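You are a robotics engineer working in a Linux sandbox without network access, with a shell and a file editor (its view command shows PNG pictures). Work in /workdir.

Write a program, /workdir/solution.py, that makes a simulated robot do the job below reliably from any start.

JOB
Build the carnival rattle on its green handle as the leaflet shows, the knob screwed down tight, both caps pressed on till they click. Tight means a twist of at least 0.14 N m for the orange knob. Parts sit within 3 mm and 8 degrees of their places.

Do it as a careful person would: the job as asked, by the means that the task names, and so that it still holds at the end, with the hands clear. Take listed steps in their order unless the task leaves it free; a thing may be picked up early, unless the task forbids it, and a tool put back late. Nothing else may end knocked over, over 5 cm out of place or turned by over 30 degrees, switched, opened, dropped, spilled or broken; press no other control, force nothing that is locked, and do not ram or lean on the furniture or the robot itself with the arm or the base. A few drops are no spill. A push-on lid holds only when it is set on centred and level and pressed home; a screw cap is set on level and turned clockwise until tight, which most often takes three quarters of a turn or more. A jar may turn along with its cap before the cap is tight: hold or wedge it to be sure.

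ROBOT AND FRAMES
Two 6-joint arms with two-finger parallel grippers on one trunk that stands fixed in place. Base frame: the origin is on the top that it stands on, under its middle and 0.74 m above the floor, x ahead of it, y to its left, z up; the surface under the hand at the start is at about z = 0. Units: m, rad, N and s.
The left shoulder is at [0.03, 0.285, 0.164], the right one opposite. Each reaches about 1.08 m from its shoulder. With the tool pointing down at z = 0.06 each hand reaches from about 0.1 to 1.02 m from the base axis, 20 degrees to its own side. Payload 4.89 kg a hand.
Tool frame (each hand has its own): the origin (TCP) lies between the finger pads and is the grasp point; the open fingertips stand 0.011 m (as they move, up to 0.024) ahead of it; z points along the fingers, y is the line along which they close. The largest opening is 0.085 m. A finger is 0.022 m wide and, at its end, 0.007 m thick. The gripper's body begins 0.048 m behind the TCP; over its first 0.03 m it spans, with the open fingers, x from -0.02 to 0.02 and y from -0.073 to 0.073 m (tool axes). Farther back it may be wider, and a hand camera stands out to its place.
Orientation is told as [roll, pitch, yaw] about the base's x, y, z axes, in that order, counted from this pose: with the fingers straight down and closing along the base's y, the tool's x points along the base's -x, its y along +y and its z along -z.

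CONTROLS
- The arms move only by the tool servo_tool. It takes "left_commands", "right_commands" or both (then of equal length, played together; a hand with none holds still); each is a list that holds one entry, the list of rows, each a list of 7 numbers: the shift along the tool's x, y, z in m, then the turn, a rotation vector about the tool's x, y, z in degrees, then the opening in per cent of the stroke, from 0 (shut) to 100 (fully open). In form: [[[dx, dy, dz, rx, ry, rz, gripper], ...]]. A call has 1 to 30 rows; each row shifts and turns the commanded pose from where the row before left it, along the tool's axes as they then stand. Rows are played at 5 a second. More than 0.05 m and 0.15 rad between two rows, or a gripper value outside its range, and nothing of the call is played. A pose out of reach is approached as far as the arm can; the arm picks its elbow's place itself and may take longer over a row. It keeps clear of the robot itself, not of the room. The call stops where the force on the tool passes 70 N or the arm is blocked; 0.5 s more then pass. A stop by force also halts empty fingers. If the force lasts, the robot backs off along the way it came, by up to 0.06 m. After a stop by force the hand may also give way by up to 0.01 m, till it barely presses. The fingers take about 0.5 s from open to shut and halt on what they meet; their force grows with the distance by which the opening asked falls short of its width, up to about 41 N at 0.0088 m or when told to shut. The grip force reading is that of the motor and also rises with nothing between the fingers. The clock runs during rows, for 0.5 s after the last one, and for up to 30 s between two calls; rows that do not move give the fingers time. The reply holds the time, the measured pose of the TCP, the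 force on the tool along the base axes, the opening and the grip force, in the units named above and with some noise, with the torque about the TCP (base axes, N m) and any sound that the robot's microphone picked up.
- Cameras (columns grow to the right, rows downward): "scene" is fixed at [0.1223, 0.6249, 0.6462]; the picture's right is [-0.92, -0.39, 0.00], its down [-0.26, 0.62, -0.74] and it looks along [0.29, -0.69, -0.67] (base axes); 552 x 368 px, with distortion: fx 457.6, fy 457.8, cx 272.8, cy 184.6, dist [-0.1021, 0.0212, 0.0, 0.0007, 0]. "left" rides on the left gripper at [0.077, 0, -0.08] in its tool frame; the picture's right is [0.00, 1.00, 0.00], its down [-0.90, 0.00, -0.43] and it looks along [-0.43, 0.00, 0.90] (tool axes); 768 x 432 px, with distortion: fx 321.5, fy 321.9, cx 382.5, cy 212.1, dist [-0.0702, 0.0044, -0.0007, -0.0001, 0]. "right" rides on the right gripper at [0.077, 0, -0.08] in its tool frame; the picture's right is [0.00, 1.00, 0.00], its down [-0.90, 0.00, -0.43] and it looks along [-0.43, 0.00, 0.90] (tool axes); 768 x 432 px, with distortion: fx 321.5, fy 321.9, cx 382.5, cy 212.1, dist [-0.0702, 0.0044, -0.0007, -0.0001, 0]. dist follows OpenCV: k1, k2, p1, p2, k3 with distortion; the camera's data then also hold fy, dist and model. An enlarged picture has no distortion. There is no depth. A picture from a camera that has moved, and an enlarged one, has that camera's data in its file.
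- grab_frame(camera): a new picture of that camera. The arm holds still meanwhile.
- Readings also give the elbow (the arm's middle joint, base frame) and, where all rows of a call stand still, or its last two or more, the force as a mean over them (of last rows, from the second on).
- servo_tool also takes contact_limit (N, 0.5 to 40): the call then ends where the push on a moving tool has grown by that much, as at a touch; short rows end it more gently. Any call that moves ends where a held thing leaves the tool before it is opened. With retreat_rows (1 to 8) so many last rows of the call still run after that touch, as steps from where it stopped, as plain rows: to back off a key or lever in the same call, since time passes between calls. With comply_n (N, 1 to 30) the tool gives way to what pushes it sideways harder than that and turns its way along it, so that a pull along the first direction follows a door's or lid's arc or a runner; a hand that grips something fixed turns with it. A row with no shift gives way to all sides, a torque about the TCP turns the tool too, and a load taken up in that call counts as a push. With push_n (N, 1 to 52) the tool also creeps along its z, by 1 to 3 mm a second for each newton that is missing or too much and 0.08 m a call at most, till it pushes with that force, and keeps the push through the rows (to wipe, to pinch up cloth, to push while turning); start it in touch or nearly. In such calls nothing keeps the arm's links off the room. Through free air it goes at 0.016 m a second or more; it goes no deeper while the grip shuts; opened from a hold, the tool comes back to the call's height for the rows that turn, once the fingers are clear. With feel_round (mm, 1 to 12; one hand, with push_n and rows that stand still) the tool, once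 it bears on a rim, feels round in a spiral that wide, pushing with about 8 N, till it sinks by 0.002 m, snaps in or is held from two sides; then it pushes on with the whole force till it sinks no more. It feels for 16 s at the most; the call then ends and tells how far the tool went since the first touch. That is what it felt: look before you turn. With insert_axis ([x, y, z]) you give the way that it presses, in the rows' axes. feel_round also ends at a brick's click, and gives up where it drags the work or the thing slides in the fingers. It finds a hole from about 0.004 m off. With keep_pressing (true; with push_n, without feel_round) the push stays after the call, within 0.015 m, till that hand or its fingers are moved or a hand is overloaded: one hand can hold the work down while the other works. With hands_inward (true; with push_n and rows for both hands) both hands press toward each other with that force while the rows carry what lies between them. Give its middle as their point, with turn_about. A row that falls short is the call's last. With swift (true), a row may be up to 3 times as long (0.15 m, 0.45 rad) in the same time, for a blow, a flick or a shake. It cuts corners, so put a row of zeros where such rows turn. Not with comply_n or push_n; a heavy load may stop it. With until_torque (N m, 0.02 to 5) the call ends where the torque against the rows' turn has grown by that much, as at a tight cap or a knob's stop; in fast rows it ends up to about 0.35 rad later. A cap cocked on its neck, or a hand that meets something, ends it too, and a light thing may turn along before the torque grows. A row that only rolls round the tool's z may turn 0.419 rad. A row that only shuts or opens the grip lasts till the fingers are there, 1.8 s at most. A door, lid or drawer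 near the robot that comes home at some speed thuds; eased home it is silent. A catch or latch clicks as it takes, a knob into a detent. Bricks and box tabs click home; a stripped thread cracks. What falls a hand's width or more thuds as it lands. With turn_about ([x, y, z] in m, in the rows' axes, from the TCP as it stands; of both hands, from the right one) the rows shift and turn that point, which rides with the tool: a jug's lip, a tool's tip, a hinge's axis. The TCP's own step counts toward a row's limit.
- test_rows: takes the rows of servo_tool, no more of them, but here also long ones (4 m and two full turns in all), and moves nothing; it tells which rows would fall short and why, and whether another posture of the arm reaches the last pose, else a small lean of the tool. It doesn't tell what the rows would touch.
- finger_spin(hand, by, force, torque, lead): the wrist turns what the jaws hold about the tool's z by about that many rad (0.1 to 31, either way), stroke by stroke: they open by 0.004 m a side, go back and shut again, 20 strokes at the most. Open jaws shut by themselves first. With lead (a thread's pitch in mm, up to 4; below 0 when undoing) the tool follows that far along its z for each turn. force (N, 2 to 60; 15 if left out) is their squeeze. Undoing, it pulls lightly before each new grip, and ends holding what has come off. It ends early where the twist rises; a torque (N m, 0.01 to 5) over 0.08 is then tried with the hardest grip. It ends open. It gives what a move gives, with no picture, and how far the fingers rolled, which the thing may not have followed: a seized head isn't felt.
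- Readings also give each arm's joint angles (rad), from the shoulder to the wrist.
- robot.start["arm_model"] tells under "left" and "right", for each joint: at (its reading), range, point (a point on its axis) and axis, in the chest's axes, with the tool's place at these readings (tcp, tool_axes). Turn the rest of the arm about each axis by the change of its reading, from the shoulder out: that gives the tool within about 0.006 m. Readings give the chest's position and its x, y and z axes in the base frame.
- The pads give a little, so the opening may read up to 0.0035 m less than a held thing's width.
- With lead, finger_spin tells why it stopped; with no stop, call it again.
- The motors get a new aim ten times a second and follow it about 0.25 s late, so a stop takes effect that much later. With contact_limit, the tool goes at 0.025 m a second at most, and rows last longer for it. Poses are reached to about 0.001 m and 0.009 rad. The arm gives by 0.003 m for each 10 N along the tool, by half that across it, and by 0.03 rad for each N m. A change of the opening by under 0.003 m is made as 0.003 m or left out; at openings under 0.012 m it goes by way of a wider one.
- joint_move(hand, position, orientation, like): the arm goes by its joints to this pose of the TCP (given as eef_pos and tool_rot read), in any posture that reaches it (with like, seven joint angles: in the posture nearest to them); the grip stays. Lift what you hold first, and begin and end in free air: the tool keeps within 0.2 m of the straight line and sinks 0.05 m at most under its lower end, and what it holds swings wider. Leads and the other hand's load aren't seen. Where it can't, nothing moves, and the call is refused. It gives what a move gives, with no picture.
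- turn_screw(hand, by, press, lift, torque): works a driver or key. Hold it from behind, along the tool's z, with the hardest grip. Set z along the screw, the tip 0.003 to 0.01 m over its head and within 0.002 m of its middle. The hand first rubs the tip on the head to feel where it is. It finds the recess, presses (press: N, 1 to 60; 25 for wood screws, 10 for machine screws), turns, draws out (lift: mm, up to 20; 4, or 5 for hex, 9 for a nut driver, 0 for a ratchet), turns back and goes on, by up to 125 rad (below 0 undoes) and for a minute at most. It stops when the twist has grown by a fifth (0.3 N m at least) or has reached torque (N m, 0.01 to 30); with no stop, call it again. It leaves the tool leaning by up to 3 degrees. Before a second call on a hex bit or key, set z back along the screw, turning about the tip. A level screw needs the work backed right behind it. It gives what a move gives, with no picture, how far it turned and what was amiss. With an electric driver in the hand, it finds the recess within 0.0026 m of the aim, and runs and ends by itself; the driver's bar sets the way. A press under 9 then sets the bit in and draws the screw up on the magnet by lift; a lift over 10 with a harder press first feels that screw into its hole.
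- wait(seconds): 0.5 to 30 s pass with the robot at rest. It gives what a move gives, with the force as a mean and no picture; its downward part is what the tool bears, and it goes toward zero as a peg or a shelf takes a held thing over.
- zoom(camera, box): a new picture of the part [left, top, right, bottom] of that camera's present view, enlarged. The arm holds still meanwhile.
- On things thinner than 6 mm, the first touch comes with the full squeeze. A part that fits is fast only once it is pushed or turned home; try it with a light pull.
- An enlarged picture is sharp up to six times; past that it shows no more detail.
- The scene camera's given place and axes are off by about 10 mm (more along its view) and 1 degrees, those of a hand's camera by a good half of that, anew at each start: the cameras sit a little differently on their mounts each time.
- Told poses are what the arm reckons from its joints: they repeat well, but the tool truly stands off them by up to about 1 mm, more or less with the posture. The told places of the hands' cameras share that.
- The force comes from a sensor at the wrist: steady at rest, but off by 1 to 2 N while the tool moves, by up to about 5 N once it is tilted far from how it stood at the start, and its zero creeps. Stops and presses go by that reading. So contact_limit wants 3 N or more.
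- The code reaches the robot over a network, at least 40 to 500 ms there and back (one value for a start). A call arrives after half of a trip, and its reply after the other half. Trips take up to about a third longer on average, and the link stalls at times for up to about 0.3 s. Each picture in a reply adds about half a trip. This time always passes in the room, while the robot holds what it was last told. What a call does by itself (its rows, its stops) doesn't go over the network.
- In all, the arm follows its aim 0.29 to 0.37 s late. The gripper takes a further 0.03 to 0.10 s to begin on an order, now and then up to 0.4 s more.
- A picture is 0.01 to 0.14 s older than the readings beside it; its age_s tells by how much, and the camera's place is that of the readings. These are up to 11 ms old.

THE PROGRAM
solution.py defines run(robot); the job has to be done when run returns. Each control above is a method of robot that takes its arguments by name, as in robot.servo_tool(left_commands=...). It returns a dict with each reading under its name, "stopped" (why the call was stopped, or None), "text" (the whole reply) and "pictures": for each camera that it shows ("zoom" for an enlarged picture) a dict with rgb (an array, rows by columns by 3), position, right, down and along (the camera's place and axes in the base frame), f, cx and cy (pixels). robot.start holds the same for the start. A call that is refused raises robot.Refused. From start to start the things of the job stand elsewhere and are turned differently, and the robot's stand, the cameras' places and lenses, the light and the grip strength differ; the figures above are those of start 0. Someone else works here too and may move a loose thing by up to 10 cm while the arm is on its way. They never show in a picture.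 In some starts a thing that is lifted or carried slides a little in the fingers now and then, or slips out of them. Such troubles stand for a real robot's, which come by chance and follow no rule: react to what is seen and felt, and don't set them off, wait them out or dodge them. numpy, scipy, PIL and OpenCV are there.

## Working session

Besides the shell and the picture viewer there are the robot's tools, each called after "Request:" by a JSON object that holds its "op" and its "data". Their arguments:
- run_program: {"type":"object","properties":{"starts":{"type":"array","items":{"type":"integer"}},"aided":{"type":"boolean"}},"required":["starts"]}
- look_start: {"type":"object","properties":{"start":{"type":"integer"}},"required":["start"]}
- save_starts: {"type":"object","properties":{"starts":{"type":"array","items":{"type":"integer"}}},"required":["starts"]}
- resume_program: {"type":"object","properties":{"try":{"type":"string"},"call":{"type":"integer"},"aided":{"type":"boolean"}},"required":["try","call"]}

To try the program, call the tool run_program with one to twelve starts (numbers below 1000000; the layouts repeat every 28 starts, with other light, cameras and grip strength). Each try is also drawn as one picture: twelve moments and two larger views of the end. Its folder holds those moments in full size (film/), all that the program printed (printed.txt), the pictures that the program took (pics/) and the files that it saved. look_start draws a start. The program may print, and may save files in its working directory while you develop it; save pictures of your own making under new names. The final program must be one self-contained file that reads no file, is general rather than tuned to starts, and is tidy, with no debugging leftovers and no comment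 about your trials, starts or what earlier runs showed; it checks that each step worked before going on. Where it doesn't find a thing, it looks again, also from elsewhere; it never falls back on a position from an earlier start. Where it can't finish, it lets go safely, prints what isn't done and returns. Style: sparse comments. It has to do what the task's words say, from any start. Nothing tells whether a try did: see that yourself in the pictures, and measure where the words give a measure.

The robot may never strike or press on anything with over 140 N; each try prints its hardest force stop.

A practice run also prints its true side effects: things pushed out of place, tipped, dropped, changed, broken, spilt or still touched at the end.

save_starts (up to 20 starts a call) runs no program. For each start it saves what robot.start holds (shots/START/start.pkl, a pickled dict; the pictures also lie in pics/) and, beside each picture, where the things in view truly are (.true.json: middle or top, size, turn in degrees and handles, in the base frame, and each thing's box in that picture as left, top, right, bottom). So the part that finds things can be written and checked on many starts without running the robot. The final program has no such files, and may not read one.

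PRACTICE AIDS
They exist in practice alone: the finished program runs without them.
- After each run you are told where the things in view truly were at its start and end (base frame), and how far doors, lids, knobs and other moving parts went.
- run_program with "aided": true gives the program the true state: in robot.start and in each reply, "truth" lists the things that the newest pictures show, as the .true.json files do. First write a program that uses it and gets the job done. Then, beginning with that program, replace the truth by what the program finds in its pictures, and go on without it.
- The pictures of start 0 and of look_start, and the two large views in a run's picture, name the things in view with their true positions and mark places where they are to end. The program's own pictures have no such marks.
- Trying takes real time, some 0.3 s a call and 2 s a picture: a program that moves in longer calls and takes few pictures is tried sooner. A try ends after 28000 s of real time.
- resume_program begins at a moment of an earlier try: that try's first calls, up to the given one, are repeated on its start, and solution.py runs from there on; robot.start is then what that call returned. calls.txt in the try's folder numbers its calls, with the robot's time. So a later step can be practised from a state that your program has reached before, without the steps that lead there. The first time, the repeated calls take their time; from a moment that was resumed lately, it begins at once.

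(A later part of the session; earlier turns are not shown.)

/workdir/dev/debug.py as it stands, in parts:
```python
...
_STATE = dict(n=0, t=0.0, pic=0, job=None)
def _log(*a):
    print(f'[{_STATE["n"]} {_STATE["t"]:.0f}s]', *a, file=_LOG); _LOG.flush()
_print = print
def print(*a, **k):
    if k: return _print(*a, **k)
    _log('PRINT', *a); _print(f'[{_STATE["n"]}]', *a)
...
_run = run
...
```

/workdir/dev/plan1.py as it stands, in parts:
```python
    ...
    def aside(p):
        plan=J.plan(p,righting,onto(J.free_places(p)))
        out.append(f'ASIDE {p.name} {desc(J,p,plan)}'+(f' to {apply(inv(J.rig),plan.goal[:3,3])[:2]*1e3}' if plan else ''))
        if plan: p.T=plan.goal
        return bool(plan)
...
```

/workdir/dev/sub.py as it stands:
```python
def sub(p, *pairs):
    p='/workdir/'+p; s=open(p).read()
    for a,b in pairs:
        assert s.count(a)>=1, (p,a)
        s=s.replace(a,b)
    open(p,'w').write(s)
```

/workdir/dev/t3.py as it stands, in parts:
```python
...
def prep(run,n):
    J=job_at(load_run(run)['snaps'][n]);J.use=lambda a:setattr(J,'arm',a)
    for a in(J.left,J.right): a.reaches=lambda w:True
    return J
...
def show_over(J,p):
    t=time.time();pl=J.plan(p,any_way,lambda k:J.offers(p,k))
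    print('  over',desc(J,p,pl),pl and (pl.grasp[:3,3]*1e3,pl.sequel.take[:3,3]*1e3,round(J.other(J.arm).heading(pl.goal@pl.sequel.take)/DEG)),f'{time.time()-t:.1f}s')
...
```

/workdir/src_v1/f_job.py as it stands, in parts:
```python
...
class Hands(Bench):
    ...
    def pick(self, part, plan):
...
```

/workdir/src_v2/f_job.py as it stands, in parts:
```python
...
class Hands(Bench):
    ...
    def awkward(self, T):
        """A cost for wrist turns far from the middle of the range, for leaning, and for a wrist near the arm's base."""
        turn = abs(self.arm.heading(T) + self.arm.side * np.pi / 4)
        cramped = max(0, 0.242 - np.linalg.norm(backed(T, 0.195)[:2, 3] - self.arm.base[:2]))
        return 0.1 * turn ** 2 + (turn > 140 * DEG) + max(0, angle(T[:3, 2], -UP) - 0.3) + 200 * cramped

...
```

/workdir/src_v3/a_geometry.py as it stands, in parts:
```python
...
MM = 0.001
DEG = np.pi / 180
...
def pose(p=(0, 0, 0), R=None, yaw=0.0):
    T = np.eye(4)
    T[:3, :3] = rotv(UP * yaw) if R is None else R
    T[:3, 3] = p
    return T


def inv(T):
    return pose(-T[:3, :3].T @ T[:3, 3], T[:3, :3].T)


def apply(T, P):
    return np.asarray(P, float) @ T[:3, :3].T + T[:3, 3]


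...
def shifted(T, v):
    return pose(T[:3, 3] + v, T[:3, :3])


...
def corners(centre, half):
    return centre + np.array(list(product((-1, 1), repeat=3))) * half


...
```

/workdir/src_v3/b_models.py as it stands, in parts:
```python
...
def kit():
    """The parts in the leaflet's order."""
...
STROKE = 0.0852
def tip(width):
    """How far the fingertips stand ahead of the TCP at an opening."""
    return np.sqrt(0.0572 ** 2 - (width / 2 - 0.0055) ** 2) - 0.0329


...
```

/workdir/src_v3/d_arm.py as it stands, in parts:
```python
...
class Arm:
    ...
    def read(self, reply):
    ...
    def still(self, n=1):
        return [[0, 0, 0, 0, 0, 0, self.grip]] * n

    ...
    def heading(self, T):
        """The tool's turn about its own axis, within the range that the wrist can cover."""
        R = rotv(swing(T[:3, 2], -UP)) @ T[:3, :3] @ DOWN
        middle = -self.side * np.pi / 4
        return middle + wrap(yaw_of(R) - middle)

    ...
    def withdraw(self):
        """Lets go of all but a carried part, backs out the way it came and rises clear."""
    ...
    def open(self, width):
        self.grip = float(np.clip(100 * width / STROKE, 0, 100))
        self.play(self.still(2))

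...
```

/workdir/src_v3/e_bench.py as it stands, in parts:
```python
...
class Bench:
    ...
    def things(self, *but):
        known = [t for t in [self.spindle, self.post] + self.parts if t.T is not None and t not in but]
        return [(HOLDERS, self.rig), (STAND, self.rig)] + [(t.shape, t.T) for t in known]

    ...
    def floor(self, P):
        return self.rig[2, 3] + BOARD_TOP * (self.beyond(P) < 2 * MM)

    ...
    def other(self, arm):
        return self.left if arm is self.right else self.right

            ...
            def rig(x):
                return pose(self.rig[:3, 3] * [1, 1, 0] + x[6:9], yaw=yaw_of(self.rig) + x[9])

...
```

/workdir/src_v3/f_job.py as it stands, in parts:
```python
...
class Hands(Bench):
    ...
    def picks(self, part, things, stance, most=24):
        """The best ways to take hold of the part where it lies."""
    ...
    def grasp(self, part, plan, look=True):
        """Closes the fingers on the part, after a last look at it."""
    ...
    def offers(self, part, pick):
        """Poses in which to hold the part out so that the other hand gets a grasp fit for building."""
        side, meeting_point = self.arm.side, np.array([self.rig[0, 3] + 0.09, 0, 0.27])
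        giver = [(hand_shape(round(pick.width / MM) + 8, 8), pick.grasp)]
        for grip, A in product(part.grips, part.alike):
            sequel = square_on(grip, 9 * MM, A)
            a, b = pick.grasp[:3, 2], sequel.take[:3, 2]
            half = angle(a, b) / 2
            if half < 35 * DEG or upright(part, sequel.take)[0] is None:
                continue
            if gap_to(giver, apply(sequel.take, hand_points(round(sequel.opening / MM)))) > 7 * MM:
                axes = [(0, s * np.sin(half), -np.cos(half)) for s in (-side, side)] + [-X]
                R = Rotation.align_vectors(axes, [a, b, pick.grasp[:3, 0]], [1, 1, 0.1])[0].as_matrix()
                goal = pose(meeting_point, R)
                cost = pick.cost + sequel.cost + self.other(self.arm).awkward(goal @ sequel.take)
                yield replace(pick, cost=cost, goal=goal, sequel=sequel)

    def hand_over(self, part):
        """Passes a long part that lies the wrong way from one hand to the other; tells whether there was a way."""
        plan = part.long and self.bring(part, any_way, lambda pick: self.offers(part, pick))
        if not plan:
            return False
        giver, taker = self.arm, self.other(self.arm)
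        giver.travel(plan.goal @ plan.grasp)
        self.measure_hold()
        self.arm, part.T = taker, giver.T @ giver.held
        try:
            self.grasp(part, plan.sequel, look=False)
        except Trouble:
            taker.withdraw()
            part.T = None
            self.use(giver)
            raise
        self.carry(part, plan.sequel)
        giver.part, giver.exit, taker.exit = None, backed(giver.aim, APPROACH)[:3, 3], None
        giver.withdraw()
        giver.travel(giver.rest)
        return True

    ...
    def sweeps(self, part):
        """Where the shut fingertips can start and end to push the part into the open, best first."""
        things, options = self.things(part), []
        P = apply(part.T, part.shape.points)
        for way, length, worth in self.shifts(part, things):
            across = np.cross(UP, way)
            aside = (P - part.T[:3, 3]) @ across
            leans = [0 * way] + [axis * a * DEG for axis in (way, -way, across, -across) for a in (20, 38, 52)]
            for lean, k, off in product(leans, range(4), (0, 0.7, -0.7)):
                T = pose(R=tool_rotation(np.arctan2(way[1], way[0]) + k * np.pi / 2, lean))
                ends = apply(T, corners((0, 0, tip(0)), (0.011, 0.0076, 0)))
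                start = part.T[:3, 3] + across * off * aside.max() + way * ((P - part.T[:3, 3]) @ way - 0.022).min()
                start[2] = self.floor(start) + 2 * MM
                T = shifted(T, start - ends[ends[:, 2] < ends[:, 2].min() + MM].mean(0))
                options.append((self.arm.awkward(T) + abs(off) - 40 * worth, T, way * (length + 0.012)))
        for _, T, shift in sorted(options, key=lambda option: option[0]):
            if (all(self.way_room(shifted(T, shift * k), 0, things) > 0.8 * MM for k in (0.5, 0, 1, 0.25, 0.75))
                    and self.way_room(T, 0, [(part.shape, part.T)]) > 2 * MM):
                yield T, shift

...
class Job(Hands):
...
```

```bash
cd /workdir && for r in runs/019* runs/020* runs/022* runs/024*; do echo -n "${r#runs/}: "; awk '/> fit:/{p=$NF; sub(/.*fit:/,"",$0); p=$0} /\] held /{sub(/.*held /,""); gsub(/ +/," "); if (p ~ /tongue/) printf "%s; ", $0}' $r/log.txt; echo; done; sed -n '/TROUBLE the tongue/,$p' runs/024_start23/log.txt | grep -E "fit |glance|study" | head -20 | cut -c1-200
```

```text
019_start0: [12.27 0.25 17.06] axis [-5.78 0.25]; [12.39 0.32 15.8 ] axis [-7.22 0.37]; 
019_start2: [-12.8 0.13 18. ] axis [0.52 0.1 ]; 
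019_start4: [-12.89 0.28 18.51] axis [0.15 0.11]; 
020_start1: [-13.17 0.15 18.65] axis [0.41 0.01]; 
020_start10: [-13.03 -0.18 17.57] axis [0.25 0.1 ]; 
020_start11: [-12.71 0.1 19.1 ] axis [ 0.07 -0.52]; 
020_start12: [-13.62 0.19 18.87] axis [0.58 0. ]; 
020_start13: [-13.41 0.17 18.62] axis [0.13 0.44]; 
020_start14: [-13.25 0.19 18.85] axis [0.24 0.37]; 
020_start3: [-12.53 -0.04 18.54] axis [ 0.32 -0.05]; 
020_start5: [-12.68 -0. 19.08] axis [ 0.38 -0.05]; 
020_start6: [-12.08 -0.33 19.28] axis [-2.23 -0.1 ]; [-12.2 -0.3 19.16] axis [-1.26 -0.46]; 
020_start7: [-12.77 0.23 18.38] axis [ 0.29 -0.05]; 
020_start8: [-13.38 0.44 18.73] axis [ 0.16 -0.04]; 
020_start9: [-13.5 0.11 19.15] axis [ 0.21 -0.47]; 
022_start15: [-12.94 0.74 18.91] axis [0.52 0.26]; 
022_start16: [-13.08 0.28 20.16] axis [0.46 0.18]; 
022_start17: [-12.66 -0.23 19.56] axis [0.57 0.16]; 
022_start18: [-13.38 0.24 18.65] axis [-1.84 -0.02]; 
022_start19: [-12.9 -0.03 18.12] axis [0.32 0.06]; 
022_start20: [-13.46 0.25 19.3 ] axis [ 0.24 -0.14]; 
022_start21: [-13.11 0.07 19.62] axis [ 0.16 -0.09]; 
022_start22: [-12.79 -0.39 19.1 ] axis [-2.64 -0.17]; 
022_start3: [-12.76 -0.04 19.83] axis [ 0.48 -0.31]; 
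022_start6: [-13.03 0.28 19.81] axis [0.28 0.08]; 
024_start23: [-12.24 0.06 18.76] axis [-0.08 0.04]; 
024_start24: [-12.8 0.04 19.2 ] axis [ 0.34 -0.02]; 
024_start27: [-13.23 0.38 20.4 ] axis [-1.73 0.09]; 
[165 292s] >>> glance:checked plate
[166 292s]    fit 166 scan/glance:checked plate 0.94 809 (array([242.74, 130.34,  22.32]), array([0.11, 0.14, 0.05]))
[166 292s] glance checked plate (array([242.74, 130.34,  22.32]), array([0.1, 0.1, 0.1]), 0)
[166 292s] >>> glance:tongue
[167 292s]    fit 167 scan/glance:tongue 0.78 259 (array([ 55.72, 129.13,  26.54]), array([ 0.02, -0.02,  0.11]))
[167 292s] glance tongue (array([ 55.72, 129.13,  26.54]), array([ 0. , -0. ,  0.1]), 0)
[167 292s] >>> glance:knob
[168 292s]    fit 168 scan/glance:knob 1.0 156 (array([82.91, 48.32, 20.06]), array([ 0.06, -0.03, 95.58]))
[168 292s] glance knob (array([82.91, 48.32, 20.06]), array([ 0.1, -0. , 95.6]), 0)
[168 292s] >>> glance:washer
[169 292s]    fit 169 scan/glance:washer 0.96 135 (array([189.99,  60.38,  21.12]), array([-0.  , -0.04, -0.  ]))
[169 292s] glance washer (array([189.99,  60.38,  21.12]), array([-0., -0., -0.]), 0)
[169 292s] >>> glance:first cap
[170 292s]    fit 170 scan/glance:first cap 0.87 151 (array([249.83,  -8.72,  17.04]), array([-0.02, -0.01, 97.26]))
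[170 292s] glance first cap (array([249.83,  -8.72,  17.04]), array([-0. , -0. , 89.8]), 0)
[170 292s] >>> glance:second cap
[171 292s]    fit 171 scan/glance:second cap 0.91 152 (array([253.46,  60.47,  17.03]), array([-0.03, -0.02, 97.26]))
[171 292s] glance second cap (array([253.46,  60.47,  17.03]), array([-0. , -0. , 97.3]), 0)
[175 305s] >>> glance:tongue
[176 305s]    fit 176 grasp:tongue/glance:tongue 0.95 309 (array([ 56.61, 128.88,  26.56]), array([-0.12, -0.14,  0.06]))
```

```bash
cd /workdir && grep -n "> fit:" runs/024_start27/log.txt runs/024_start23/log.txt runs/024_start24/log.txt | cut -c1-100; dev/l.sh 024_start27 136 160 170 | grep -v "  fit"; cat dev/sub.py; cat dev/l.sh
```

```text
runs/024_start27/log.txt:95:[57 118s] > fit:blue plate
runs/024_start27/log.txt:137:[85 173s] > fit:cog
runs/024_start27/log.txt:174:[109 227s] > fit:block
runs/024_start27/log.txt:212:[134 283s] > fit:tongue
runs/024_start27/log.txt:254:[162 335s] > fit:checked plate
runs/024_start27/log.txt:293:[187 388s] > fit:washer
runs/024_start27/log.txt:328:[209 431s] > fit:knob
runs/024_start27/log.txt:343:[217 456s] > fit:knob
runs/024_start27/log.txt:407:[258 612s] > fit:first cap
runs/024_start27/log.txt:453:[290 674s] > fit:second cap
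runs/024_start23/log.txt:96:[58 98s] > fit:blue plate
runs/024_start23/log.txt:129:[79 138s] > fit:blue plate
runs/024_start23/log.txt:158:[97 162s] > fit:cog
runs/024_start23/log.txt:196:[122 213s] > fit:block
runs/024_start23/log.txt:239:[152 267s] > fit:tongue
runs/024_start23/log.txt:257:[163 289s] > fit:tongue
runs/024_start23/log.txt:295:[182 315s] > fit:tongue
runs/024_start23/log.txt:358:[219 366s] > fit:checked plate
runs/024_start23/log.txt:402:[249 419s] > fit:washer
runs/024_start23/log.txt:440:[274 459s] > fit:knob
runs/024_start23/log.txt:493:[310 610s] > fit:first cap
runs/024_start23/log.txt:540:[343 667s] > fit:second cap
runs/024_start24/log.txt:128:[83 175s] > fit:blue plate
runs/024_start24/log.txt:174:[115 239s] > fit:cog
runs/024_start24/log.txt:213:[141 294s] > fit:block
runs/024_start24/log.txt:254:[169 356s] > fit:tongue
runs/024_start24/log.txt:300:[201 412s] > fit:checked plate
runs/024_start24/log.txt:341:[228 462s] > fit:washer
runs/024_start24/log.txt:379:[253 505s] > fit:knob
runs/024_start24/log.txt:430:[287 655s] > fit:first cap
runs/024_start24/log.txt:474:[317 722s] > fit:second cap
[136 289s] servo l 13 p [417.5 -7.1 196.6] r [0.3 -0.1 -90.2] F [0. -0.2 0.4] M [0.03 0.01 0.02] w 0.0127 
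[137 293s] servo l 18 {'cl': 8} p [418. -7.2 114.9] r [0.3 -0.1 -90.1] F [-0.2 0.5 0.8] M [-0.06 -0.01 0.03] w 0.0127 
[138 296s] servo l 10 {'cl': 6} p [418.1 -7.4 71. ] r [0.3 -0.1 -90.1] F [-0.5 0.5 1. ] M [-0.06 -0.07 0.03] w 0.0127 
[138 296s] >>> glance:tongue
[139 296s] fit 139 grasp:tongue/glance:tongue 0.93 301 (([55.5 , 129.87, 26.22]), ([0.05, -0.2 , 0.09]))
[139 296s] glance tongue (([55.5 , 129.87, 26.22]), ([0. , -0.2, 0.1]), 0)
[140 300s] servo l 10 {'cl': 6} p [418.1 -7.5 44.1] r [0.3 -0.1 -90.2] F [0.6 0.4 0.5] M [-0.04 0.08 0.02] w 0.0127 
[141 301s] servo l 2 p [418.1 -7.4 44.3] r [-0.2 0. -90.1] F [-0.4 0.3 0.8] M [-0.03 -0.03 0.03] w 0.0028 
[142 303s] servo l 5 p [418. -7.3 64.3] r [-0.2 0.1 -90.2] F [-0.5 0.1 -0.1] M [-0.01 -0.08 0.01] w 0.0028 
[143 305s] servo l 4 p [418.2 -6.3 115.1] r [-0.2 0.1 -90.1] F [-0.4 0.2 -0.6] M [-0.03 -0.04 0.01] w 0.0028 
[144 306s] servo l 4 p [418.2 -6.1 215. ] r [-0.2 0.1 -90.1] F [0.1 0.3 -0.4] M [-0.04 0.02 0.02] w 0.0028 
[144 306s] >> set_on:tongue
[144 306s] >>> sight_guide:tongue:block
[145 309s] servo l 6 p [253.6 -83.5 214.1] r [-0.2 0.1 -90.1] F [1.4 0.3 0.1] M [-0.03 0.2 0.02] w 0.0028 
[146 309s] fit 146 set_on:tongue/sight_guide:tongue:block 0.97 388 (([118.84, 0.19, 114.64]), ([0.11, -0.2 , 0.24]))
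[146 309s] >>> sight_guide:tongue
[147 311s] servo l 4 p [288.3 -23.2 214.4] r [-0.1 0.1 -90.1] F [-0.3 0.1 0.5] M [-0.02 -0.05 0.02] w 0.0028 
[148 311s] fit 148 set_on:tongue/sight_guide:tongue 0.88 120 (([0.05, -0.1 , 0.29]), ([-0.04, 0.04, 0.27]))
[148 311s] >>> measure_hold
[149 311s] fit 149 set_on:tongue/measure_hold 0.9 182 (([71.19, 0.67, 194.23]), ([-0.2 , 1.85, 0.42]))
[149 311s] held [-13.23 0.38 20.4 ] axis [-1.73 0.09]
[150 314s] servo l 3 p [288. -22.8 161.3] r [0.2 -1.8 -90.5] F [-0.2 0.3 0.4] M [-0.02 -0.03 0.03] w 0.0028 
[151 315s] servo l 4 p [287.9 -22.8 161.3] r [0.2 -1.8 -90.5] F [-0.3 0.6 0.1] M [-0.06 -0.04 0.02] w 0.0028 
[152 320s] servo l 16 {'cl': 8} p [287.8 -22.8 134.1] r [0.2 -2. -90.5] F [0. 0.6 1.9] M [-0.17 0. 0.02] w 0.0028 
[153 321s] servo l 2 {'cl': 8} p [287.9 -22.8 133.7] r [0.2 -2.2 -90.5] F [-0.3 2. 4.6] M [-0.27 0.02 0.01] w 0.0028 
[154 322s] servo l 2 {'cl': 8} p [288. -22.9 133.7] r [0.2 -2.2 -90.5] F [-0.5 1.5 4.5] M [-0.26 -0.01 0.01] w 0.0028 
[154 322s] >>> release
[155 324s] servo l 2 p [287.9 -22.9 133.7] r [0.2 -2.2 -90.5] F [0. 0.5 0.5] M [-0.07 -0.01 0.02] w 0.0109 
[156 326s] servo l 5 p [288.1 -21.7 151.5] r [0.2 -2.2 -90.5] F [0. 0.8 0.2] M [-0.1 0. 0.02] w 0.0109 
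[157 328s] servo l 4 p [287.8 -20.6 202.3] r [0. -1.7 -90.5] F [-0.1 -0.1 -0.6] M [0.02 -0.03 0.02] w 0.0109 
[158 329s] servo l 2 p [287.8 -20.6 209.3] r [0. -1.6 -90.5] F [-0.6 0.1 -0.8] M [-0.02 -0.08 0.02] w 0.0109 
[158 329s] >> confirm:tongue
[158 329s] >>> study:tongue
[159 333s] servo l 14 p [327.7 25.9 224.6] r [-0.3 21.9 -0.2] F [0.3 -0.7 -0.3] M [0.11 0.07 -0.07] w 0.0853 
def sub(p, *pairs):
    p='/workdir/'+p; s=open(p).read()
    for a,b in pairs:
        assert s.count(a)>=1, (p,a)
        s=s.replace(a,b)
    open(p,'w').write(s)
#!/bin/bash
# run lo hi
awk -v lo=$2 -v hi=$3 '{n=substr($1,2)+0; if(n>=lo && n<=hi) print}' /workdir/runs/$1/log.txt | sed -e 's/array//g; s/  */ /g; s/\[ /[/g; s/contact_limit/cl/; s/; the commanded pose is now the measured one//g' | cut -c1-${4:-190}
```

```bash
cd /workdir && cat > dev/e_drop.py <<'E'

# ---- practice of drop recovery
_DROPS, _LEFT = {}, {}
_play = Arm.play
def _drop_play(self, rows, **options):
    part = self.part
    if part and part.name in _DROPS and not options:
        k = _DROPS[part.name]
        if k < len(rows) - 1:
            del _DROPS[part.name]
            rows = [list(r) for r in rows[:k + 2]] if k + 2 <= 30 else [[0] * 7] * 2
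            for r in rows[-2:]: r[6] = min(100, 100 * (self.width + 0.005) / STROKE)
            self.read(self.robot.servo_tool(**{self.name + '_commands': [rows]}))
            _log('DROP', part.name, apply(inv(_STATE['job'].rig), self.T[:3, 3]) * 1e3)
            _print('dropped', part.name, 'at call', _STATE['n'], 'z', round(self.T[2, 3] * 1e3))
            return _play(self, self.still(3))
        _DROPS[part.name] -= len(rows)
    return _play(self, rows, **options)
Arm.play = _drop_play
_KEYS = dict(zip('blue cog block tongue checked washer knob first second'.split(), 'blue cog block tongue checked washer knob cap cap'.split()))
def experiment(robot):
    rng = np.random.default_rng(int(robot.start['pictures']['scene']['rgb'].sum()) + DROP_SEED if 'scene' in robot.start.get('pictures', {}) else DROP_SEED)
    for p in kit():
        r = DROP_RATE.get(p.name, DROP_RATE[None]); _LEFT[p.name] = int(r) + (rng.random() < r % 1)
    _fetch, _fit = Job.fetch, Job.fit
    def fetch(self, part):
        _fetch(self, part)
        if _LEFT[part.name]:
            _LEFT[part.name] -= 1; _DROPS[part.name] = int(rng.integers(*DROP_ROWS))
    class Enough(Exception): pass
    def fit(self, part):
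        _fit(self, part)
        if part.name == STOP_AFTER: raise Enough
    Job.fetch, Job.fit = fetch, fit
    inner = robot._r
    class Tap:
        start, Refused = inner.start, inner.Refused
        def __getattr__(s, name):
            def call(**k):
                r = getattr(inner, name)(**k)
                J = _STATE['job']
                if name == 'grab_frame' and J.rig is not None and 'truth' in r:
                    for p in J.parts:
                        if p.fell is not None and p.T is None:
                            for t in (r['truth']['things'] if isinstance(r['truth'], dict) and 'things' in r['truth'] else r['truth']):
                                try:
                                    if _KEYS[p.name.split()[0]] in t['name'] and ('plate' in p.name) == ('plate' in t['name']):
                                        _log('TRUTH', t['name'], apply(inv(J.rig), t.get('centre', t.get('middle'))) * 1e3, {a: b for a, b in t.items() if a in ('yaw', 'tilt', 'foot_top_z')})
                                except Exception as e: _log('TRUTH?', repr(t)[:200])
                return r
            return call
    robot._r = Tap()
    with suppress(Enough):
        _run(robot)
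DROP_SEED = 0
DROP_ROWS = (0, 14)
DROP_RATE = {None: 0, 'tongue': 3}
STOP_AFTER = 'tongue'
E
python3 - <<'E'
import sys;sys.path.insert(0,'dev')
from sub import sub
sub('src/f_job.py',
("""                ends = apply(T, corners((0, 0, tip(0)), (0.011, 0.0076, 0)))
                start = part.T[:3, 3] + across * off * aside.max() + way * ((P - part.T[:3, 3]) @ way - 0.022).min()
                start[2] = self.floor(start) + 2 * MM
                T = shifted(T, start - ends[ends[:, 2] < ends[:, 2].min() + MM].mean(0))
""","""                ends = apply(T, tips)
                low = ends[:, 2].min()
                start = part.T[:3, 3] + across * off * aside.max() + way * ((P - part.T[:3, 3]) @ way - 0.022).min()
                start[2] = self.floor(start) + 2 * MM
                T = shifted(T, start - np.r_[ends[ends[:, 2] < low + 0.6 * np.ptp(P[:, 2]), :2].mean(0), low])
"""),
("""        P = apply(part.T, part.shape.points)
        for way, length, worth in self.shifts""","""        P = apply(part.T, part.shape.points)
        tips = [(x, y, tip(0)) for x in np.linspace(-0.011, 0.011, 7) for y in np.linspace(-0.0076, 0.0076, 5)]
        for way, length, worth in self.shifts"""),
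("(0, 0.7, -0.7)):","(0, 0.7, -0.7, 1.3, -1.3)):"),
("for a in (20, 38, 52)]","for a in (18, 30, 45)]"),
("""                cost = pick.cost + sequel.cost + self.other(self.arm).awkward(goal @ sequel.take)
""","""                cost = pick.cost + sequel.cost + self.other(self.arm).awkward(goal @ sequel.take) + self.chance.random()
"""))
E
python3 dev/t3.py; python3 dev/build.py --exp dev/e_drop.py
```

```text
2.52 90 [ 0.    0.17 -0.98] 0.236 4.6
2.64 90 [ 0.    0.11 -0.99] 0.247 6.0
3.59 90 [ 0.    0.17 -0.98] 0.238 5.1
4.02 -90 [ 0.    0.17 -0.98] 0.236 4.6
4.13 -90 [ 0.    0.11 -0.99] 0.247 6.0
4.9 75 [ 0.04  0.17 -0.98] 0.229 4.6
5.08 -90 [ 0.    0.17 -0.98] 0.238 5.1
5.1 90 [-0.14  0.1  -0.98] 0.268 3.5
3.0666189193725586
  drag right 90 18 [157.9   16.48  39.26] [ -0. -52.   0.] 13.7s
  drag right 90 18 [157.9   16.48  39.26] [ -0. -82.   0.] 15.5s
  drag left 0 45 [156.26 -40.62  35.37] [  0. 112.   0.] 17.6s
  drag left -180 45 [156.26 -40.62  35.37] [  0. 112.   0.] 18.6s
edge tongue
  over r90/21>-42/84 c6.6 b16.9 (array([-60.92,   0.  ,  16.55]), array([-13.  ,   0.  , -19.16]), 43) 3.7s
  drag right 0 30 [ 21.52 -46.62  39.31] [112.  -0.   0.] 1.8s
  drag right 90 45 [ 21.52 -51.6   35.37] [112.  -0.   0.] 1.9s
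  drag left 0 30 [ 21.52 -46.62  39.31] [112.  -0.   0.] 3.5s
  drag left 0 45 [ 21.52 -50.31  37.77] [112.  -0.   0.] 3.6s
flat tongue
  over NONE None 0.4s
  drag right 0 18 [ 21.4  -48.41  39.26] [112.   0.   0.] 1.7s
  drag right 0 30 [ 21.4  -52.19  39.31] [112.   0.   0.] 1.8s
  drag left 0 18 [ 21.4  -48.41  39.26] [112.   0.   0.] 3.5s
  drag left 0 30 [ 21.4  -52.19  39.31] [112.   0.   0.] 3.6s
flat, open
  over l-73/0>-180/45 c3.6 b1.4 (array([-46.  ,  24.13,  -0.  ]), array([ 13.  ,  -0.  , -19.16]), 0) 2.1s
checked flipped
  over r90/0>0/90 c3.3 b9.5 (array([ 17.5 ,   0.  , -16.18]), array([-15.  ,   0.  ,  16.18]), 0) 1.3s
blue
  over l-79/14>0/90 c3.2 b9.5 (array([ 15.  ,  -0.  , -16.18]), array([-15.  ,   0.  ,  16.18]), 0) 1.2s
blue
  over l-79/9>0/45 c1.5 b19.0 (array([-35.  ,  24.25,  -0.  ]), array([15.  ,  0.  , 16.18]), 0) 1.4s
blue
  over l-78/11>-180/45 c2.0 b20.4 (array([-57.48, -23.59,   0.  ]), array([ 0.  ,  0.  , 16.18]), 6) 1.1s
1822 lines
```

```bash
cd /workdir && python3 - <<'E'
import sys;sys.path.insert(0,'dev')
from sub import sub
sub('src/f_job.py',
(""" + self.other(self.arm).awkward(goal @ sequel.take) + self.chance.random()
                yield replace(pick, cost=cost, goal=goal, sequel=sequel)""",""" + self.other(self.arm).awkward(goal @ sequel.take)
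                yield replace(pick, cost=cost + part.misses * self.chance.random(), goal=goal, sequel=sequel)"""),
("""            taker.withdraw()
            part.T = None
""","""            taker.withdraw()
            part.T, part.misses = None, part.misses + 1
"""))
E
cat > /tmp/t.py <<'E'
exec(open('/workdir/dev/t3.py').read().split("if __name__=='__main__':\n    J=prep")[0])
J=prep('023_start27',240);p=J.tongue
p.T=J.rig@pose((-.12,.1,.0125),yaw=.3)@p.sides[0];print('flat, open');show_over(J,p)
for pick in J.picks(p,J.things(p),any_way,6):
    print('pick',round(pick.cost,2),pick.grasp[:3,3]*1e3,round(J.arm.heading(p.T@pick.take)/DEG),pick.bite*1e3)
    for o in sorted(J.offers(p,pick),key=lambda o:o.cost)[:4]:
        print('    ',round(o.cost+J.arm.awkward(o.goal@o.grasp),2),o.sequel.take[:3,3]*1e3,round(J.arm.heading(o.goal@o.grasp)/DEG),round(J.other(J.arm).heading(o.goal@o.sequel.take)/DEG))
E
python3 /tmp/t.py;python3 dev/build.py --exp dev/e_drop.py
```

```text
flat, open
  over l-73/0>0/45 c3.4 b1.4 (array([-46.  ,  24.13,  -0.  ]), array([13.  , -0.  , 19.16]), 180) 2.1s
pick 1.72 [-25.    24.13  -0.  ] -73 1.3999999999999904
     4.81 [ 30.    -0.   -19.16] -180 0
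     4.81 [ 30.    -0.   -19.16] -180 0
     4.81 [30.   -0.   19.16] 0 180
     4.81 [30.    0.   19.16] 0 180
pick 1.72 [25.   24.13 -0.  ] -73 1.3999999999999904
     4.32 [-30.     0.    19.16] 0 0
     4.32 [-30.     0.    19.16] 0 0
     5.3 [-30.    -0.   -19.16] -180 180
     5.3 [-30.     0.   -19.16] -180 180
pick 1.74 [-46.    24.13  -0.  ] -73 1.3999999999999904
     3.33 [ 13.     0.   -19.16] -180 0
     3.33 [ 13.    -0.   -19.16] -180 0
     3.33 [13.   -0.   19.16] 0 180
     3.33 [13.    0.   19.16] 0 180
pick 1.85 [-27.5   24.13  -0.  ] -73 1.3999999999999904
     4.93 [ 30.    -0.   -19.16] -180 0
     4.93 [ 30.    -0.   -19.16] -180 0
     4.93 [30.   -0.   19.16] 0 180
     4.93 [30.    0.   19.16] 0 180
pick 1.85 [22.5  24.13 -0.  ] -73 1.3999999999999904
     4.44 [-30.     0.    19.16] 0 0
     4.44 [-30.     0.    19.16] 0 0
     5.43 [-30.    -0.   -19.16] -180 180
     5.43 [-30.     0.   -19.16] -180 180
pick 1.85 [-22.5   24.13  -0.  ] -73 1.39999999999999
     4.93 [ 30.    -0.   -19.16] -180 0
     4.93 [ 30.    -0.   -19.16] -180 0
     4.93 [30.   -0.   19.16] 0 180
     4.93 [30.    0.   19.16] 0 180
1822 lines
```

Request:
{"op": "run_program", "data": {"starts": [0,1,3,4,7,8], "aided": true}}

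```text
start 0: the program ran to its end; ended at 1398 s after 633 calls; force stops 1, the hardest at 70 N; side effects: none; picture: runs/025_start0/film.png
truly, at the start (base frame, m): blue side plate middle [0.368, 0.122, 0.04], turned -90.0 degrees; yellow cog middle [0.288, -0.091, 0.023], turned -177.0 degrees; purple slotted block middle [0.269, 0.228, 0.023], turned -84.0 degrees; thin wooden tongue middle [0.368, -0.07, 0.026], turned -90.0 degrees; red checked side plate middle [0.368, -0.258, 0.022], turned -90.0 degrees; white washer middle [0.298, -0.205, 0.021], turned -90.0 degrees; orange knob middle [0.319, -0.248, 0.02], turned 16.0 degrees; pink cap middle [0.347, 0.002, 0.017], turned 171.0 degrees; pink cap middle [0.316, 0.002, 0.017], turned 161.0 degrees; rattle leaflet middle [0.549, 0.009, 0.133], turned -92.0 degrees; rattle handle middle [0.238, -0.015, 0.082], turned -90.0 degrees
truly, at the end (base frame, m): blue side plate middle [0.238, -0.073, 0.117], turned -90.0 degrees; yellow cog middle [0.238, -0.015, 0.114], turned -90.0 degrees; purple slotted block middle [0.239, -0.133, 0.114], turned -90.0 degrees; thin wooden tongue middle [0.239, -0.085, 0.113], turned 90.0 degrees; red checked side plate middle [0.368, -0.258, 0.022], turned -90.0 degrees; white washer middle [0.249, -0.254, 0.013], turned -150.0 degrees; orange knob middle [0.288, -0.315, 0.02], turned 59.0 degrees; pink cap middle [0.346, 0.124, 0.017], turned 164.0 degrees; pink cap middle [0.296, 0.084, 0.017], turned 161.0 degrees; rattle handle middle [0.238, -0.015, 0.082], turned -90.0 degrees; rattle work board middle [0.293, -0.07, 0.05], turned -90.0 degrees; rattle leaflet middle [0.549, 0.009, 0.133], turned -92.0 degrees; teal painting t-shirt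 middle [0.52, -0.564, 0.036], its own corners (two of the hem, then the upper outer ends) [[0.599, -0.56, 0.005], [0.527, -0.568, 0.005], [0.471, -0.466, 0.005], [0.575, -0.641, 0.005]], the middle of its top edge [0.436, -0.541, 0.009], 20% lying open; shirt basket middle [0.523, -0.555, 0.045], turned 90.0 degrees; folded teal t-shirt middle [0.263, -0.605, 0.031], turned -89.0 degrees; folded teal t-shirt middle [0.273, -0.601, 0.01], turned -91.0 degrees
dropped tongue at call 140 z 215
[141] Trying again: the tongue slipped out of the fingers
dropped tongue at call 267 z 222
[268] Trying again: the tongue slipped out of the fingers
[293] Trying again: the fingers did not get the tongue
[462] Trying again: there is no way to take the tongue
dropped tongue at call 502 z 260
[503] Trying again: the tongue slipped out of the fingers
[633] end 1397 s, cpu 252

start 1: the program ran to its end; ended at 306 s after 167 calls; force stops 0; side effects: none; picture: runs/025_start1/film.png
truly, at the start (base frame, m): blue side plate middle [0.418, 0.272, 0.04], turned -90.0 degrees; yellow cog middle [0.352, 0.177, 0.023], turned -134.0 degrees; purple slotted block middle [0.306, 0.312, 0.023], turned 103.0 degrees; thin wooden tongue middle [0.418, 0.08, 0.026], turned -90.0 degrees; red checked side plate middle [0.418, -0.108, 0.022], turned -90.0 degrees; white washer middle [0.348, -0.055, 0.021], turned -90.0 degrees; orange knob middle [0.35, 0.097, 0.02], turned -142.0 degrees; pink cap middle [0.312, -0.014, 0.017], turned 174.0 degrees; pink cap middle [0.344, -0.017, 0.017], turned -61.0 degrees; rattle leaflet middle [0.604, 0.121, 0.133], turned -93.0 degrees; rattle handle middle [0.288, 0.135, 0.082], turned -90.0 degrees; rattle work board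 middle [0.343, 0.08, 0.05], turned -90.0 degrees
truly, at the end (base frame, m): blue side plate middle [0.288, 0.077, 0.117], turned -90.0 degrees; yellow cog middle [0.288, 0.135, 0.114], turned 180.0 degrees; purple slotted block middle [0.288, 0.017, 0.114], turned -90.0 degrees; thin wooden tongue middle [0.288, 0.064, 0.113], turned -90.0 degrees; red checked side plate middle [0.418, -0.108, 0.022], turned -90.0 degrees; white washer middle [0.348, -0.055, 0.021], turned -90.0 degrees; orange knob middle [0.35, 0.097, 0.02], turned -142.0 degrees; pink cap middle [0.299, -0.094, 0.017], turned 167.0 degrees; pink cap middle [0.344, -0.017, 0.017], turned -61.0 degrees; rattle work board middle [0.343, 0.08, 0.05], turned -90.0 degrees; rattle leaflet middle [0.604, 0.121, 0.133], turned -93.0 degrees; rattle handle middle [0.288, 0.135, 0.082], turned -90.0 degrees; red tape gun middle [0.187, -0.686, 0.029], turned 10.0 degrees; carton leaflet middle [0.527, -0.97, 0.133], turned -90.0 degrees; folded teal t-shirt middle [0.313, -0.455, 0.031], turned -89.0 degrees; brown carton left top flap middle [0.278, -0.86, 0.008], turned to 0.0 degrees (shut 90.0, open 0.0)
truly, parts that move: brown carton left top flap turns from 90 (shut) to 0 (open) degrees: 0 at the start, 0 to 0 on the way, 0 at the end
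dropped tongue at call 153 z 160
[154] Trying again: the tongue slipped out of the fingers
[167] end 306 s, cpu 34

start 3: the program ran to its end; ended at 370 s after 184 calls; force stops 0; side effects: none; picture: runs/025_start3/film.png
truly, at the start (base frame, m): blue side plate middle [0.418, 0.122, 0.04], turned -90.0 degrees; yellow cog middle [0.29, 0.094, 0.023], turned -89.0 degrees; purple slotted block middle [0.348, 0.183, 0.023], turned 108.0 degrees; thin wooden tongue middle [0.418, -0.07, 0.026], turned -90.0 degrees; red checked side plate middle [0.418, -0.258, 0.022], turned -90.0 degrees; white washer middle [0.348, -0.205, 0.021], turned -90.0 degrees; orange knob middle [0.279, -0.104, 0.02], turned -10.0 degrees; pink cap middle [0.259, 0.045, 0.017], turned -109.0 degrees; pink cap middle [0.379, -0.027, 0.017], turned -173.0 degrees; teal painting t-shirt middle [0.57, -0.564, 0.036], its own corners (two of the hem, then the upper outer ends) [[0.649, -0.56, 0.005], [0.577, -0.568, 0.005], [0.521, -0.466, 0.005], [0.625, -0.641, 0.005]], the middle of its top edge [0.486, -0.541, 0.009], 20% lying open; shirt basket middle [0.573, -0.555, 0.045], turned 90.0 degrees; rattle leaflet middle [0.603, -0.056, 0.133], turned -86.0 degrees; rattle handle middle [0.288, -0.015, 0.082], turned -90.0 degrees
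truly, at the end (base frame, m): blue side plate middle [0.288, -0.073, 0.117], turned -89.0 degrees; yellow cog middle [0.288, -0.015, 0.114], turned -90.0 degrees; purple slotted block middle [0.289, -0.133, 0.114], turned -89.0 degrees; thin wooden tongue middle [0.288, -0.086, 0.113], turned -90.0 degrees; red checked side plate middle [0.418, -0.258, 0.022], turned -90.0 degrees; white washer middle [0.348, -0.205, 0.021], turned -90.0 degrees; orange knob middle [0.278, -0.256, 0.02], turned -60.0 degrees; pink cap middle [0.259, 0.045, 0.017], turned -109.0 degrees; pink cap middle [0.379, -0.027, 0.017], turned -173.0 degrees; rattle handle middle [0.288, -0.015, 0.082], turned -90.0 degrees; rattle work board middle [0.343, -0.07, 0.05], turned -90.0 degrees; rattle leaflet middle [0.603, -0.056, 0.133], turned -86.0 degrees
[82] Trying again: the blue plate did not go on
dropped tongue at call 170 z 214
[171] Trying again: the tongue slipped out of the fingers
[184] end 370 s, cpu 36

start 4: the program ran to its end; ended at 400 s after 198 calls; force stops 0; side effects: none; picture: runs/025_start4/film.png
truly, at the start (base frame, m): blue side plate middle [0.418, 0.172, 0.04], turned -90.0 degrees; yellow cog middle [0.256, 0.164, 0.023], turned -95.0 degrees; purple slotted block middle [0.273, 0.242, 0.023], turned -140.0 degrees; thin wooden tongue middle [0.418, -0.02, 0.026], turned -90.0 degrees; red checked side plate middle [0.418, -0.208, 0.022], turned -90.0 degrees; white washer middle [0.348, -0.155, 0.021], turned -90.0 degrees; orange knob middle [0.364, 0.009, 0.02], turned 80.0 degrees; pink cap middle [0.353, -0.054, 0.017], turned -14.0 degrees; pink cap middle [0.284, -0.045, 0.017], turned 54.0 degrees; rattle leaflet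 middle [0.6, 0.055, 0.133], turned -92.0 degrees; rattle handle middle [0.288, 0.035, 0.082], turned -90.0 degrees; rattle work board middle [0.343, -0.02, 0.05], turned -90.0 degrees
truly, at the end (base frame, m): blue side plate middle [0.288, -0.023, 0.117], turned -90.0 degrees; yellow cog middle [0.288, 0.035, 0.114], turned -90.0 degrees; purple slotted block middle [0.289, -0.083, 0.114], turned -90.0 degrees; thin wooden tongue middle [0.289, -0.035, 0.113], turned -90.0 degrees; red checked side plate middle [0.418, -0.208, 0.022], turned -90.0 degrees; white washer middle [0.348, -0.155, 0.021], turned -90.0 degrees; orange knob middle [0.364, 0.009, 0.02], turned 80.0 degrees; pink cap middle [0.353, -0.054, 0.017], turned -14.0 degrees; pink cap middle [0.289, -0.196, 0.017], turned 25.0 degrees; rattle work board middle [0.343, -0.02, 0.05], turned -90.0 degrees; rattle handle middle [0.288, 0.035, 0.082], turned -90.0 degrees; rattle leaflet middle [0.6, 0.055, 0.133], turned -92.0 degrees; folded teal t-shirt middle [0.313, -0.555, 0.031], turned -89.0 degrees; folded teal t-shirt middle [0.323, -0.551, 0.01], turned -91.0 degrees; teal painting t-shirt middle [0.57, -0.514, 0.036], its own corners (two of the hem, then the upper outer ends) [[0.649, -0.51, 0.005], [0.577, -0.518, 0.005], [0.521, -0.416, 0.005], [0.625, -0.591, 0.005]], the middle of its top edge [0.486, -0.491, 0.009], 20% lying open; shirt basket middle [0.573, -0.505, 0.045], turned 90.0 degrees
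dropped tongue at call 153 z 161
[154] Trying again: the tongue slipped out of the fingers
dropped tongue at call 184 z 176
[185] Trying again: the tongue slipped out of the fingers
[198] end 399 s, cpu 48

start 7: the program ran to its end; ended at 1270 s after 637 calls; force stops 0; side effects: none; picture: runs/025_start7/film.png
truly, at the start (base frame, m): blue side plate middle [0.418, 0.172, 0.04], turned -90.0 degrees; yellow cog middle [0.275, 0.175, 0.023], turned 123.0 degrees; purple slotted block middle [0.46, -0.014, 0.023], turned 11.0 degrees; thin wooden tongue middle [0.418, -0.02, 0.026], turned -90.0 degrees; red checked side plate middle [0.418, -0.208, 0.022], turned -90.0 degrees; white washer middle [0.348, -0.155, 0.021], turned -90.0 degrees; orange knob middle [0.271, -0.117, 0.02], turned 168.0 degrees; pink cap middle [0.313, -0.208, 0.017], turned -56.0 degrees; pink cap middle [0.295, -0.176, 0.017], turned -14.0 degrees; rattle leaflet middle [0.611, -0.115, 0.133], turned -87.0 degrees; rattle handle middle [0.288, 0.035, 0.082], turned -90.0 degrees; rattle work board middle [0.343, -0.02, 0.05], turned -90.0 degrees; teal painting t-shirt middle [0.57, -0.514, 0.036], its own corners (two of the hem, then the upper outer ends) [[0.649, -0.51, 0.005], [0.577, -0.518, 0.005], [0.521, -0.416, 0.005], [0.625, -0.591, 0.005]], the middle of its top edge [0.486, -0.491, 0.009], 20% lying open; shirt basket middle [0.573, -0.505, 0.045], turned 90.0 degrees
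truly, at the end (base frame, m): blue side plate middle [0.289, -0.024, 0.117], turned -90.0 degrees; yellow cog middle [0.288, 0.034, 0.114], turned 90.0 degrees; purple slotted block middle [0.289, -0.085, 0.114], turned -90.0 degrees; thin wooden tongue middle [0.289, -0.037, 0.113], turned 90.0 degrees; red checked side plate middle [0.418, -0.208, 0.022], turned -90.0 degrees; white washer middle [0.339, -0.265, 0.013], turned -60.0 degrees; orange knob middle [0.327, 0.225, 0.02], turned 121.0 degrees; pink cap middle [0.313, -0.208, 0.017], turned -55.0 degrees; pink cap middle [0.295, -0.176, 0.017], turned -14.0 degrees; rattle handle middle [0.288, 0.034, 0.082], turned -90.0 degrees; rattle work board middle [0.343, -0.02, 0.05], turned -90.0 degrees; rattle leaflet middle [0.611, -0.115, 0.133], turned -87.0 degrees; folded teal t-shirt middle [0.313, -0.555, 0.031], turned -89.0 degrees; folded teal t-shirt middle [0.323, -0.551, 0.01], turned -91.0 degrees; teal painting t-shirt middle [0.57, -0.514, 0.036], its own corners (two of the hem, then the upper outer ends) [[0.649, -0.51, 0.005], [0.577, -0.518, 0.005], [0.521, -0.416, 0.005], [0.625, -0.591, 0.005]], the middle of its top edge [0.486, -0.491, 0.009], 20% lying open; red tape gun middle [0.187, -0.786, 0.029], turned 10.0 degrees
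dropped tongue at call 151 z 215
[152] Trying again: the tongue slipped out of the fingers
dropped tongue at call 213 z 236
[214] Trying again: the tongue slipped out of the fingers
dropped tongue at call 256 z 240
[257] Trying again: the tongue slipped out of the fingers
[381] Trying again: the tongue did not go on
[400] Trying again: the tongue did not go on
[423] Trying again: the tongue is not seen in its place
[497] Trying again: the tongue is not seen in its place
[514] Trying again: the tongue is no longer where it was
[538] Trying again: the tongue is no longer where it was
[562] Trying again: the tongue is no longer where it was
[588] Trying again: the tongue is no longer where it was
[637] end 1269 s, cpu 212

start 8: the program ran to its end; ended at 336 s after 172 calls; force stops 0; side effects: none; picture: runs/025_start8/film.png
truly, at the start (base frame, m): blue side plate middle [0.368, 0.172, 0.04], turned -90.0 degrees; purple slotted block middle [0.232, 0.201, 0.023], turned 69.0 degrees; thin wooden tongue middle [0.368, -0.02, 0.026], turned -90.0 degrees; red checked side plate middle [0.368, -0.208, 0.022], turned -90.0 degrees; white washer middle [0.298, -0.155, 0.021], turned -90.0 degrees; orange knob middle [0.24, -0.149, 0.02], turned -124.0 degrees; pink cap middle [0.304, 0.026, 0.017], turned -122.0 degrees; pink cap middle [0.317, -0.036, 0.017], turned 10.0 degrees; rattle leaflet middle [0.585, -0.045, 0.133], turned -90.0 degrees; teal painting t-shirt middle [0.52, -0.514, 0.036], its own corners (two of the hem, then the upper outer ends) [[0.599, -0.51, 0.005], [0.527, -0.518, 0.005], [0.471, -0.416, 0.005], [0.575, -0.591, 0.005]], the middle of its top edge [0.436, -0.491, 0.009], 20% lying open; shirt basket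 middle [0.523, -0.505, 0.045], turned 90.0 degrees
truly, at the end (base frame, m): blue side plate middle [0.238, -0.024, 0.117], turned -90.0 degrees; yellow cog middle [0.238, 0.035, 0.114], turned 90.0 degrees; purple slotted block middle [0.238, -0.084, 0.114], turned -90.0 degrees; thin wooden tongue middle [0.238, -0.036, 0.113], turned -90.0 degrees; red checked side plate middle [0.368, -0.208, 0.022], turned -90.0 degrees; white washer middle [0.298, -0.155, 0.021], turned -90.0 degrees; orange knob middle [0.24, -0.149, 0.02], turned -124.0 degrees; pink cap middle [0.304, 0.026, 0.017], turned -122.0 degrees; pink cap middle [0.317, -0.036, 0.017], turned 10.0 degrees; rattle handle middle [0.238, 0.035, 0.082], turned -90.0 degrees; rattle work board middle [0.293, -0.02, 0.05], turned -90.0 degrees; rattle leaflet middle [0.585, -0.045, 0.133], turned -90.0 degrees; teal painting t-shirt middle [0.52, -0.514, 0.036], its own corners (two of the hem, then the upper outer ends) [[0.599, -0.51, 0.005], [0.527, -0.518, 0.005], [0.471, -0.416, 0.005], [0.575, -0.591, 0.005]], the middle of its top edge [0.436, -0.491, 0.009], 20% lying open; folded teal t-shirt middle [0.263, -0.555, 0.031], turned -89.0 degrees; shirt basket middle [0.523, -0.505, 0.045], turned 90.0 degrees; folded teal t-shirt middle [0.273, -0.551, 0.01], turned -91.0 degrees
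dropped tongue at call 158 z 165
[159] Trying again: the tongue slipped out of the fingers
[172] end 335 s, cpu 32
```

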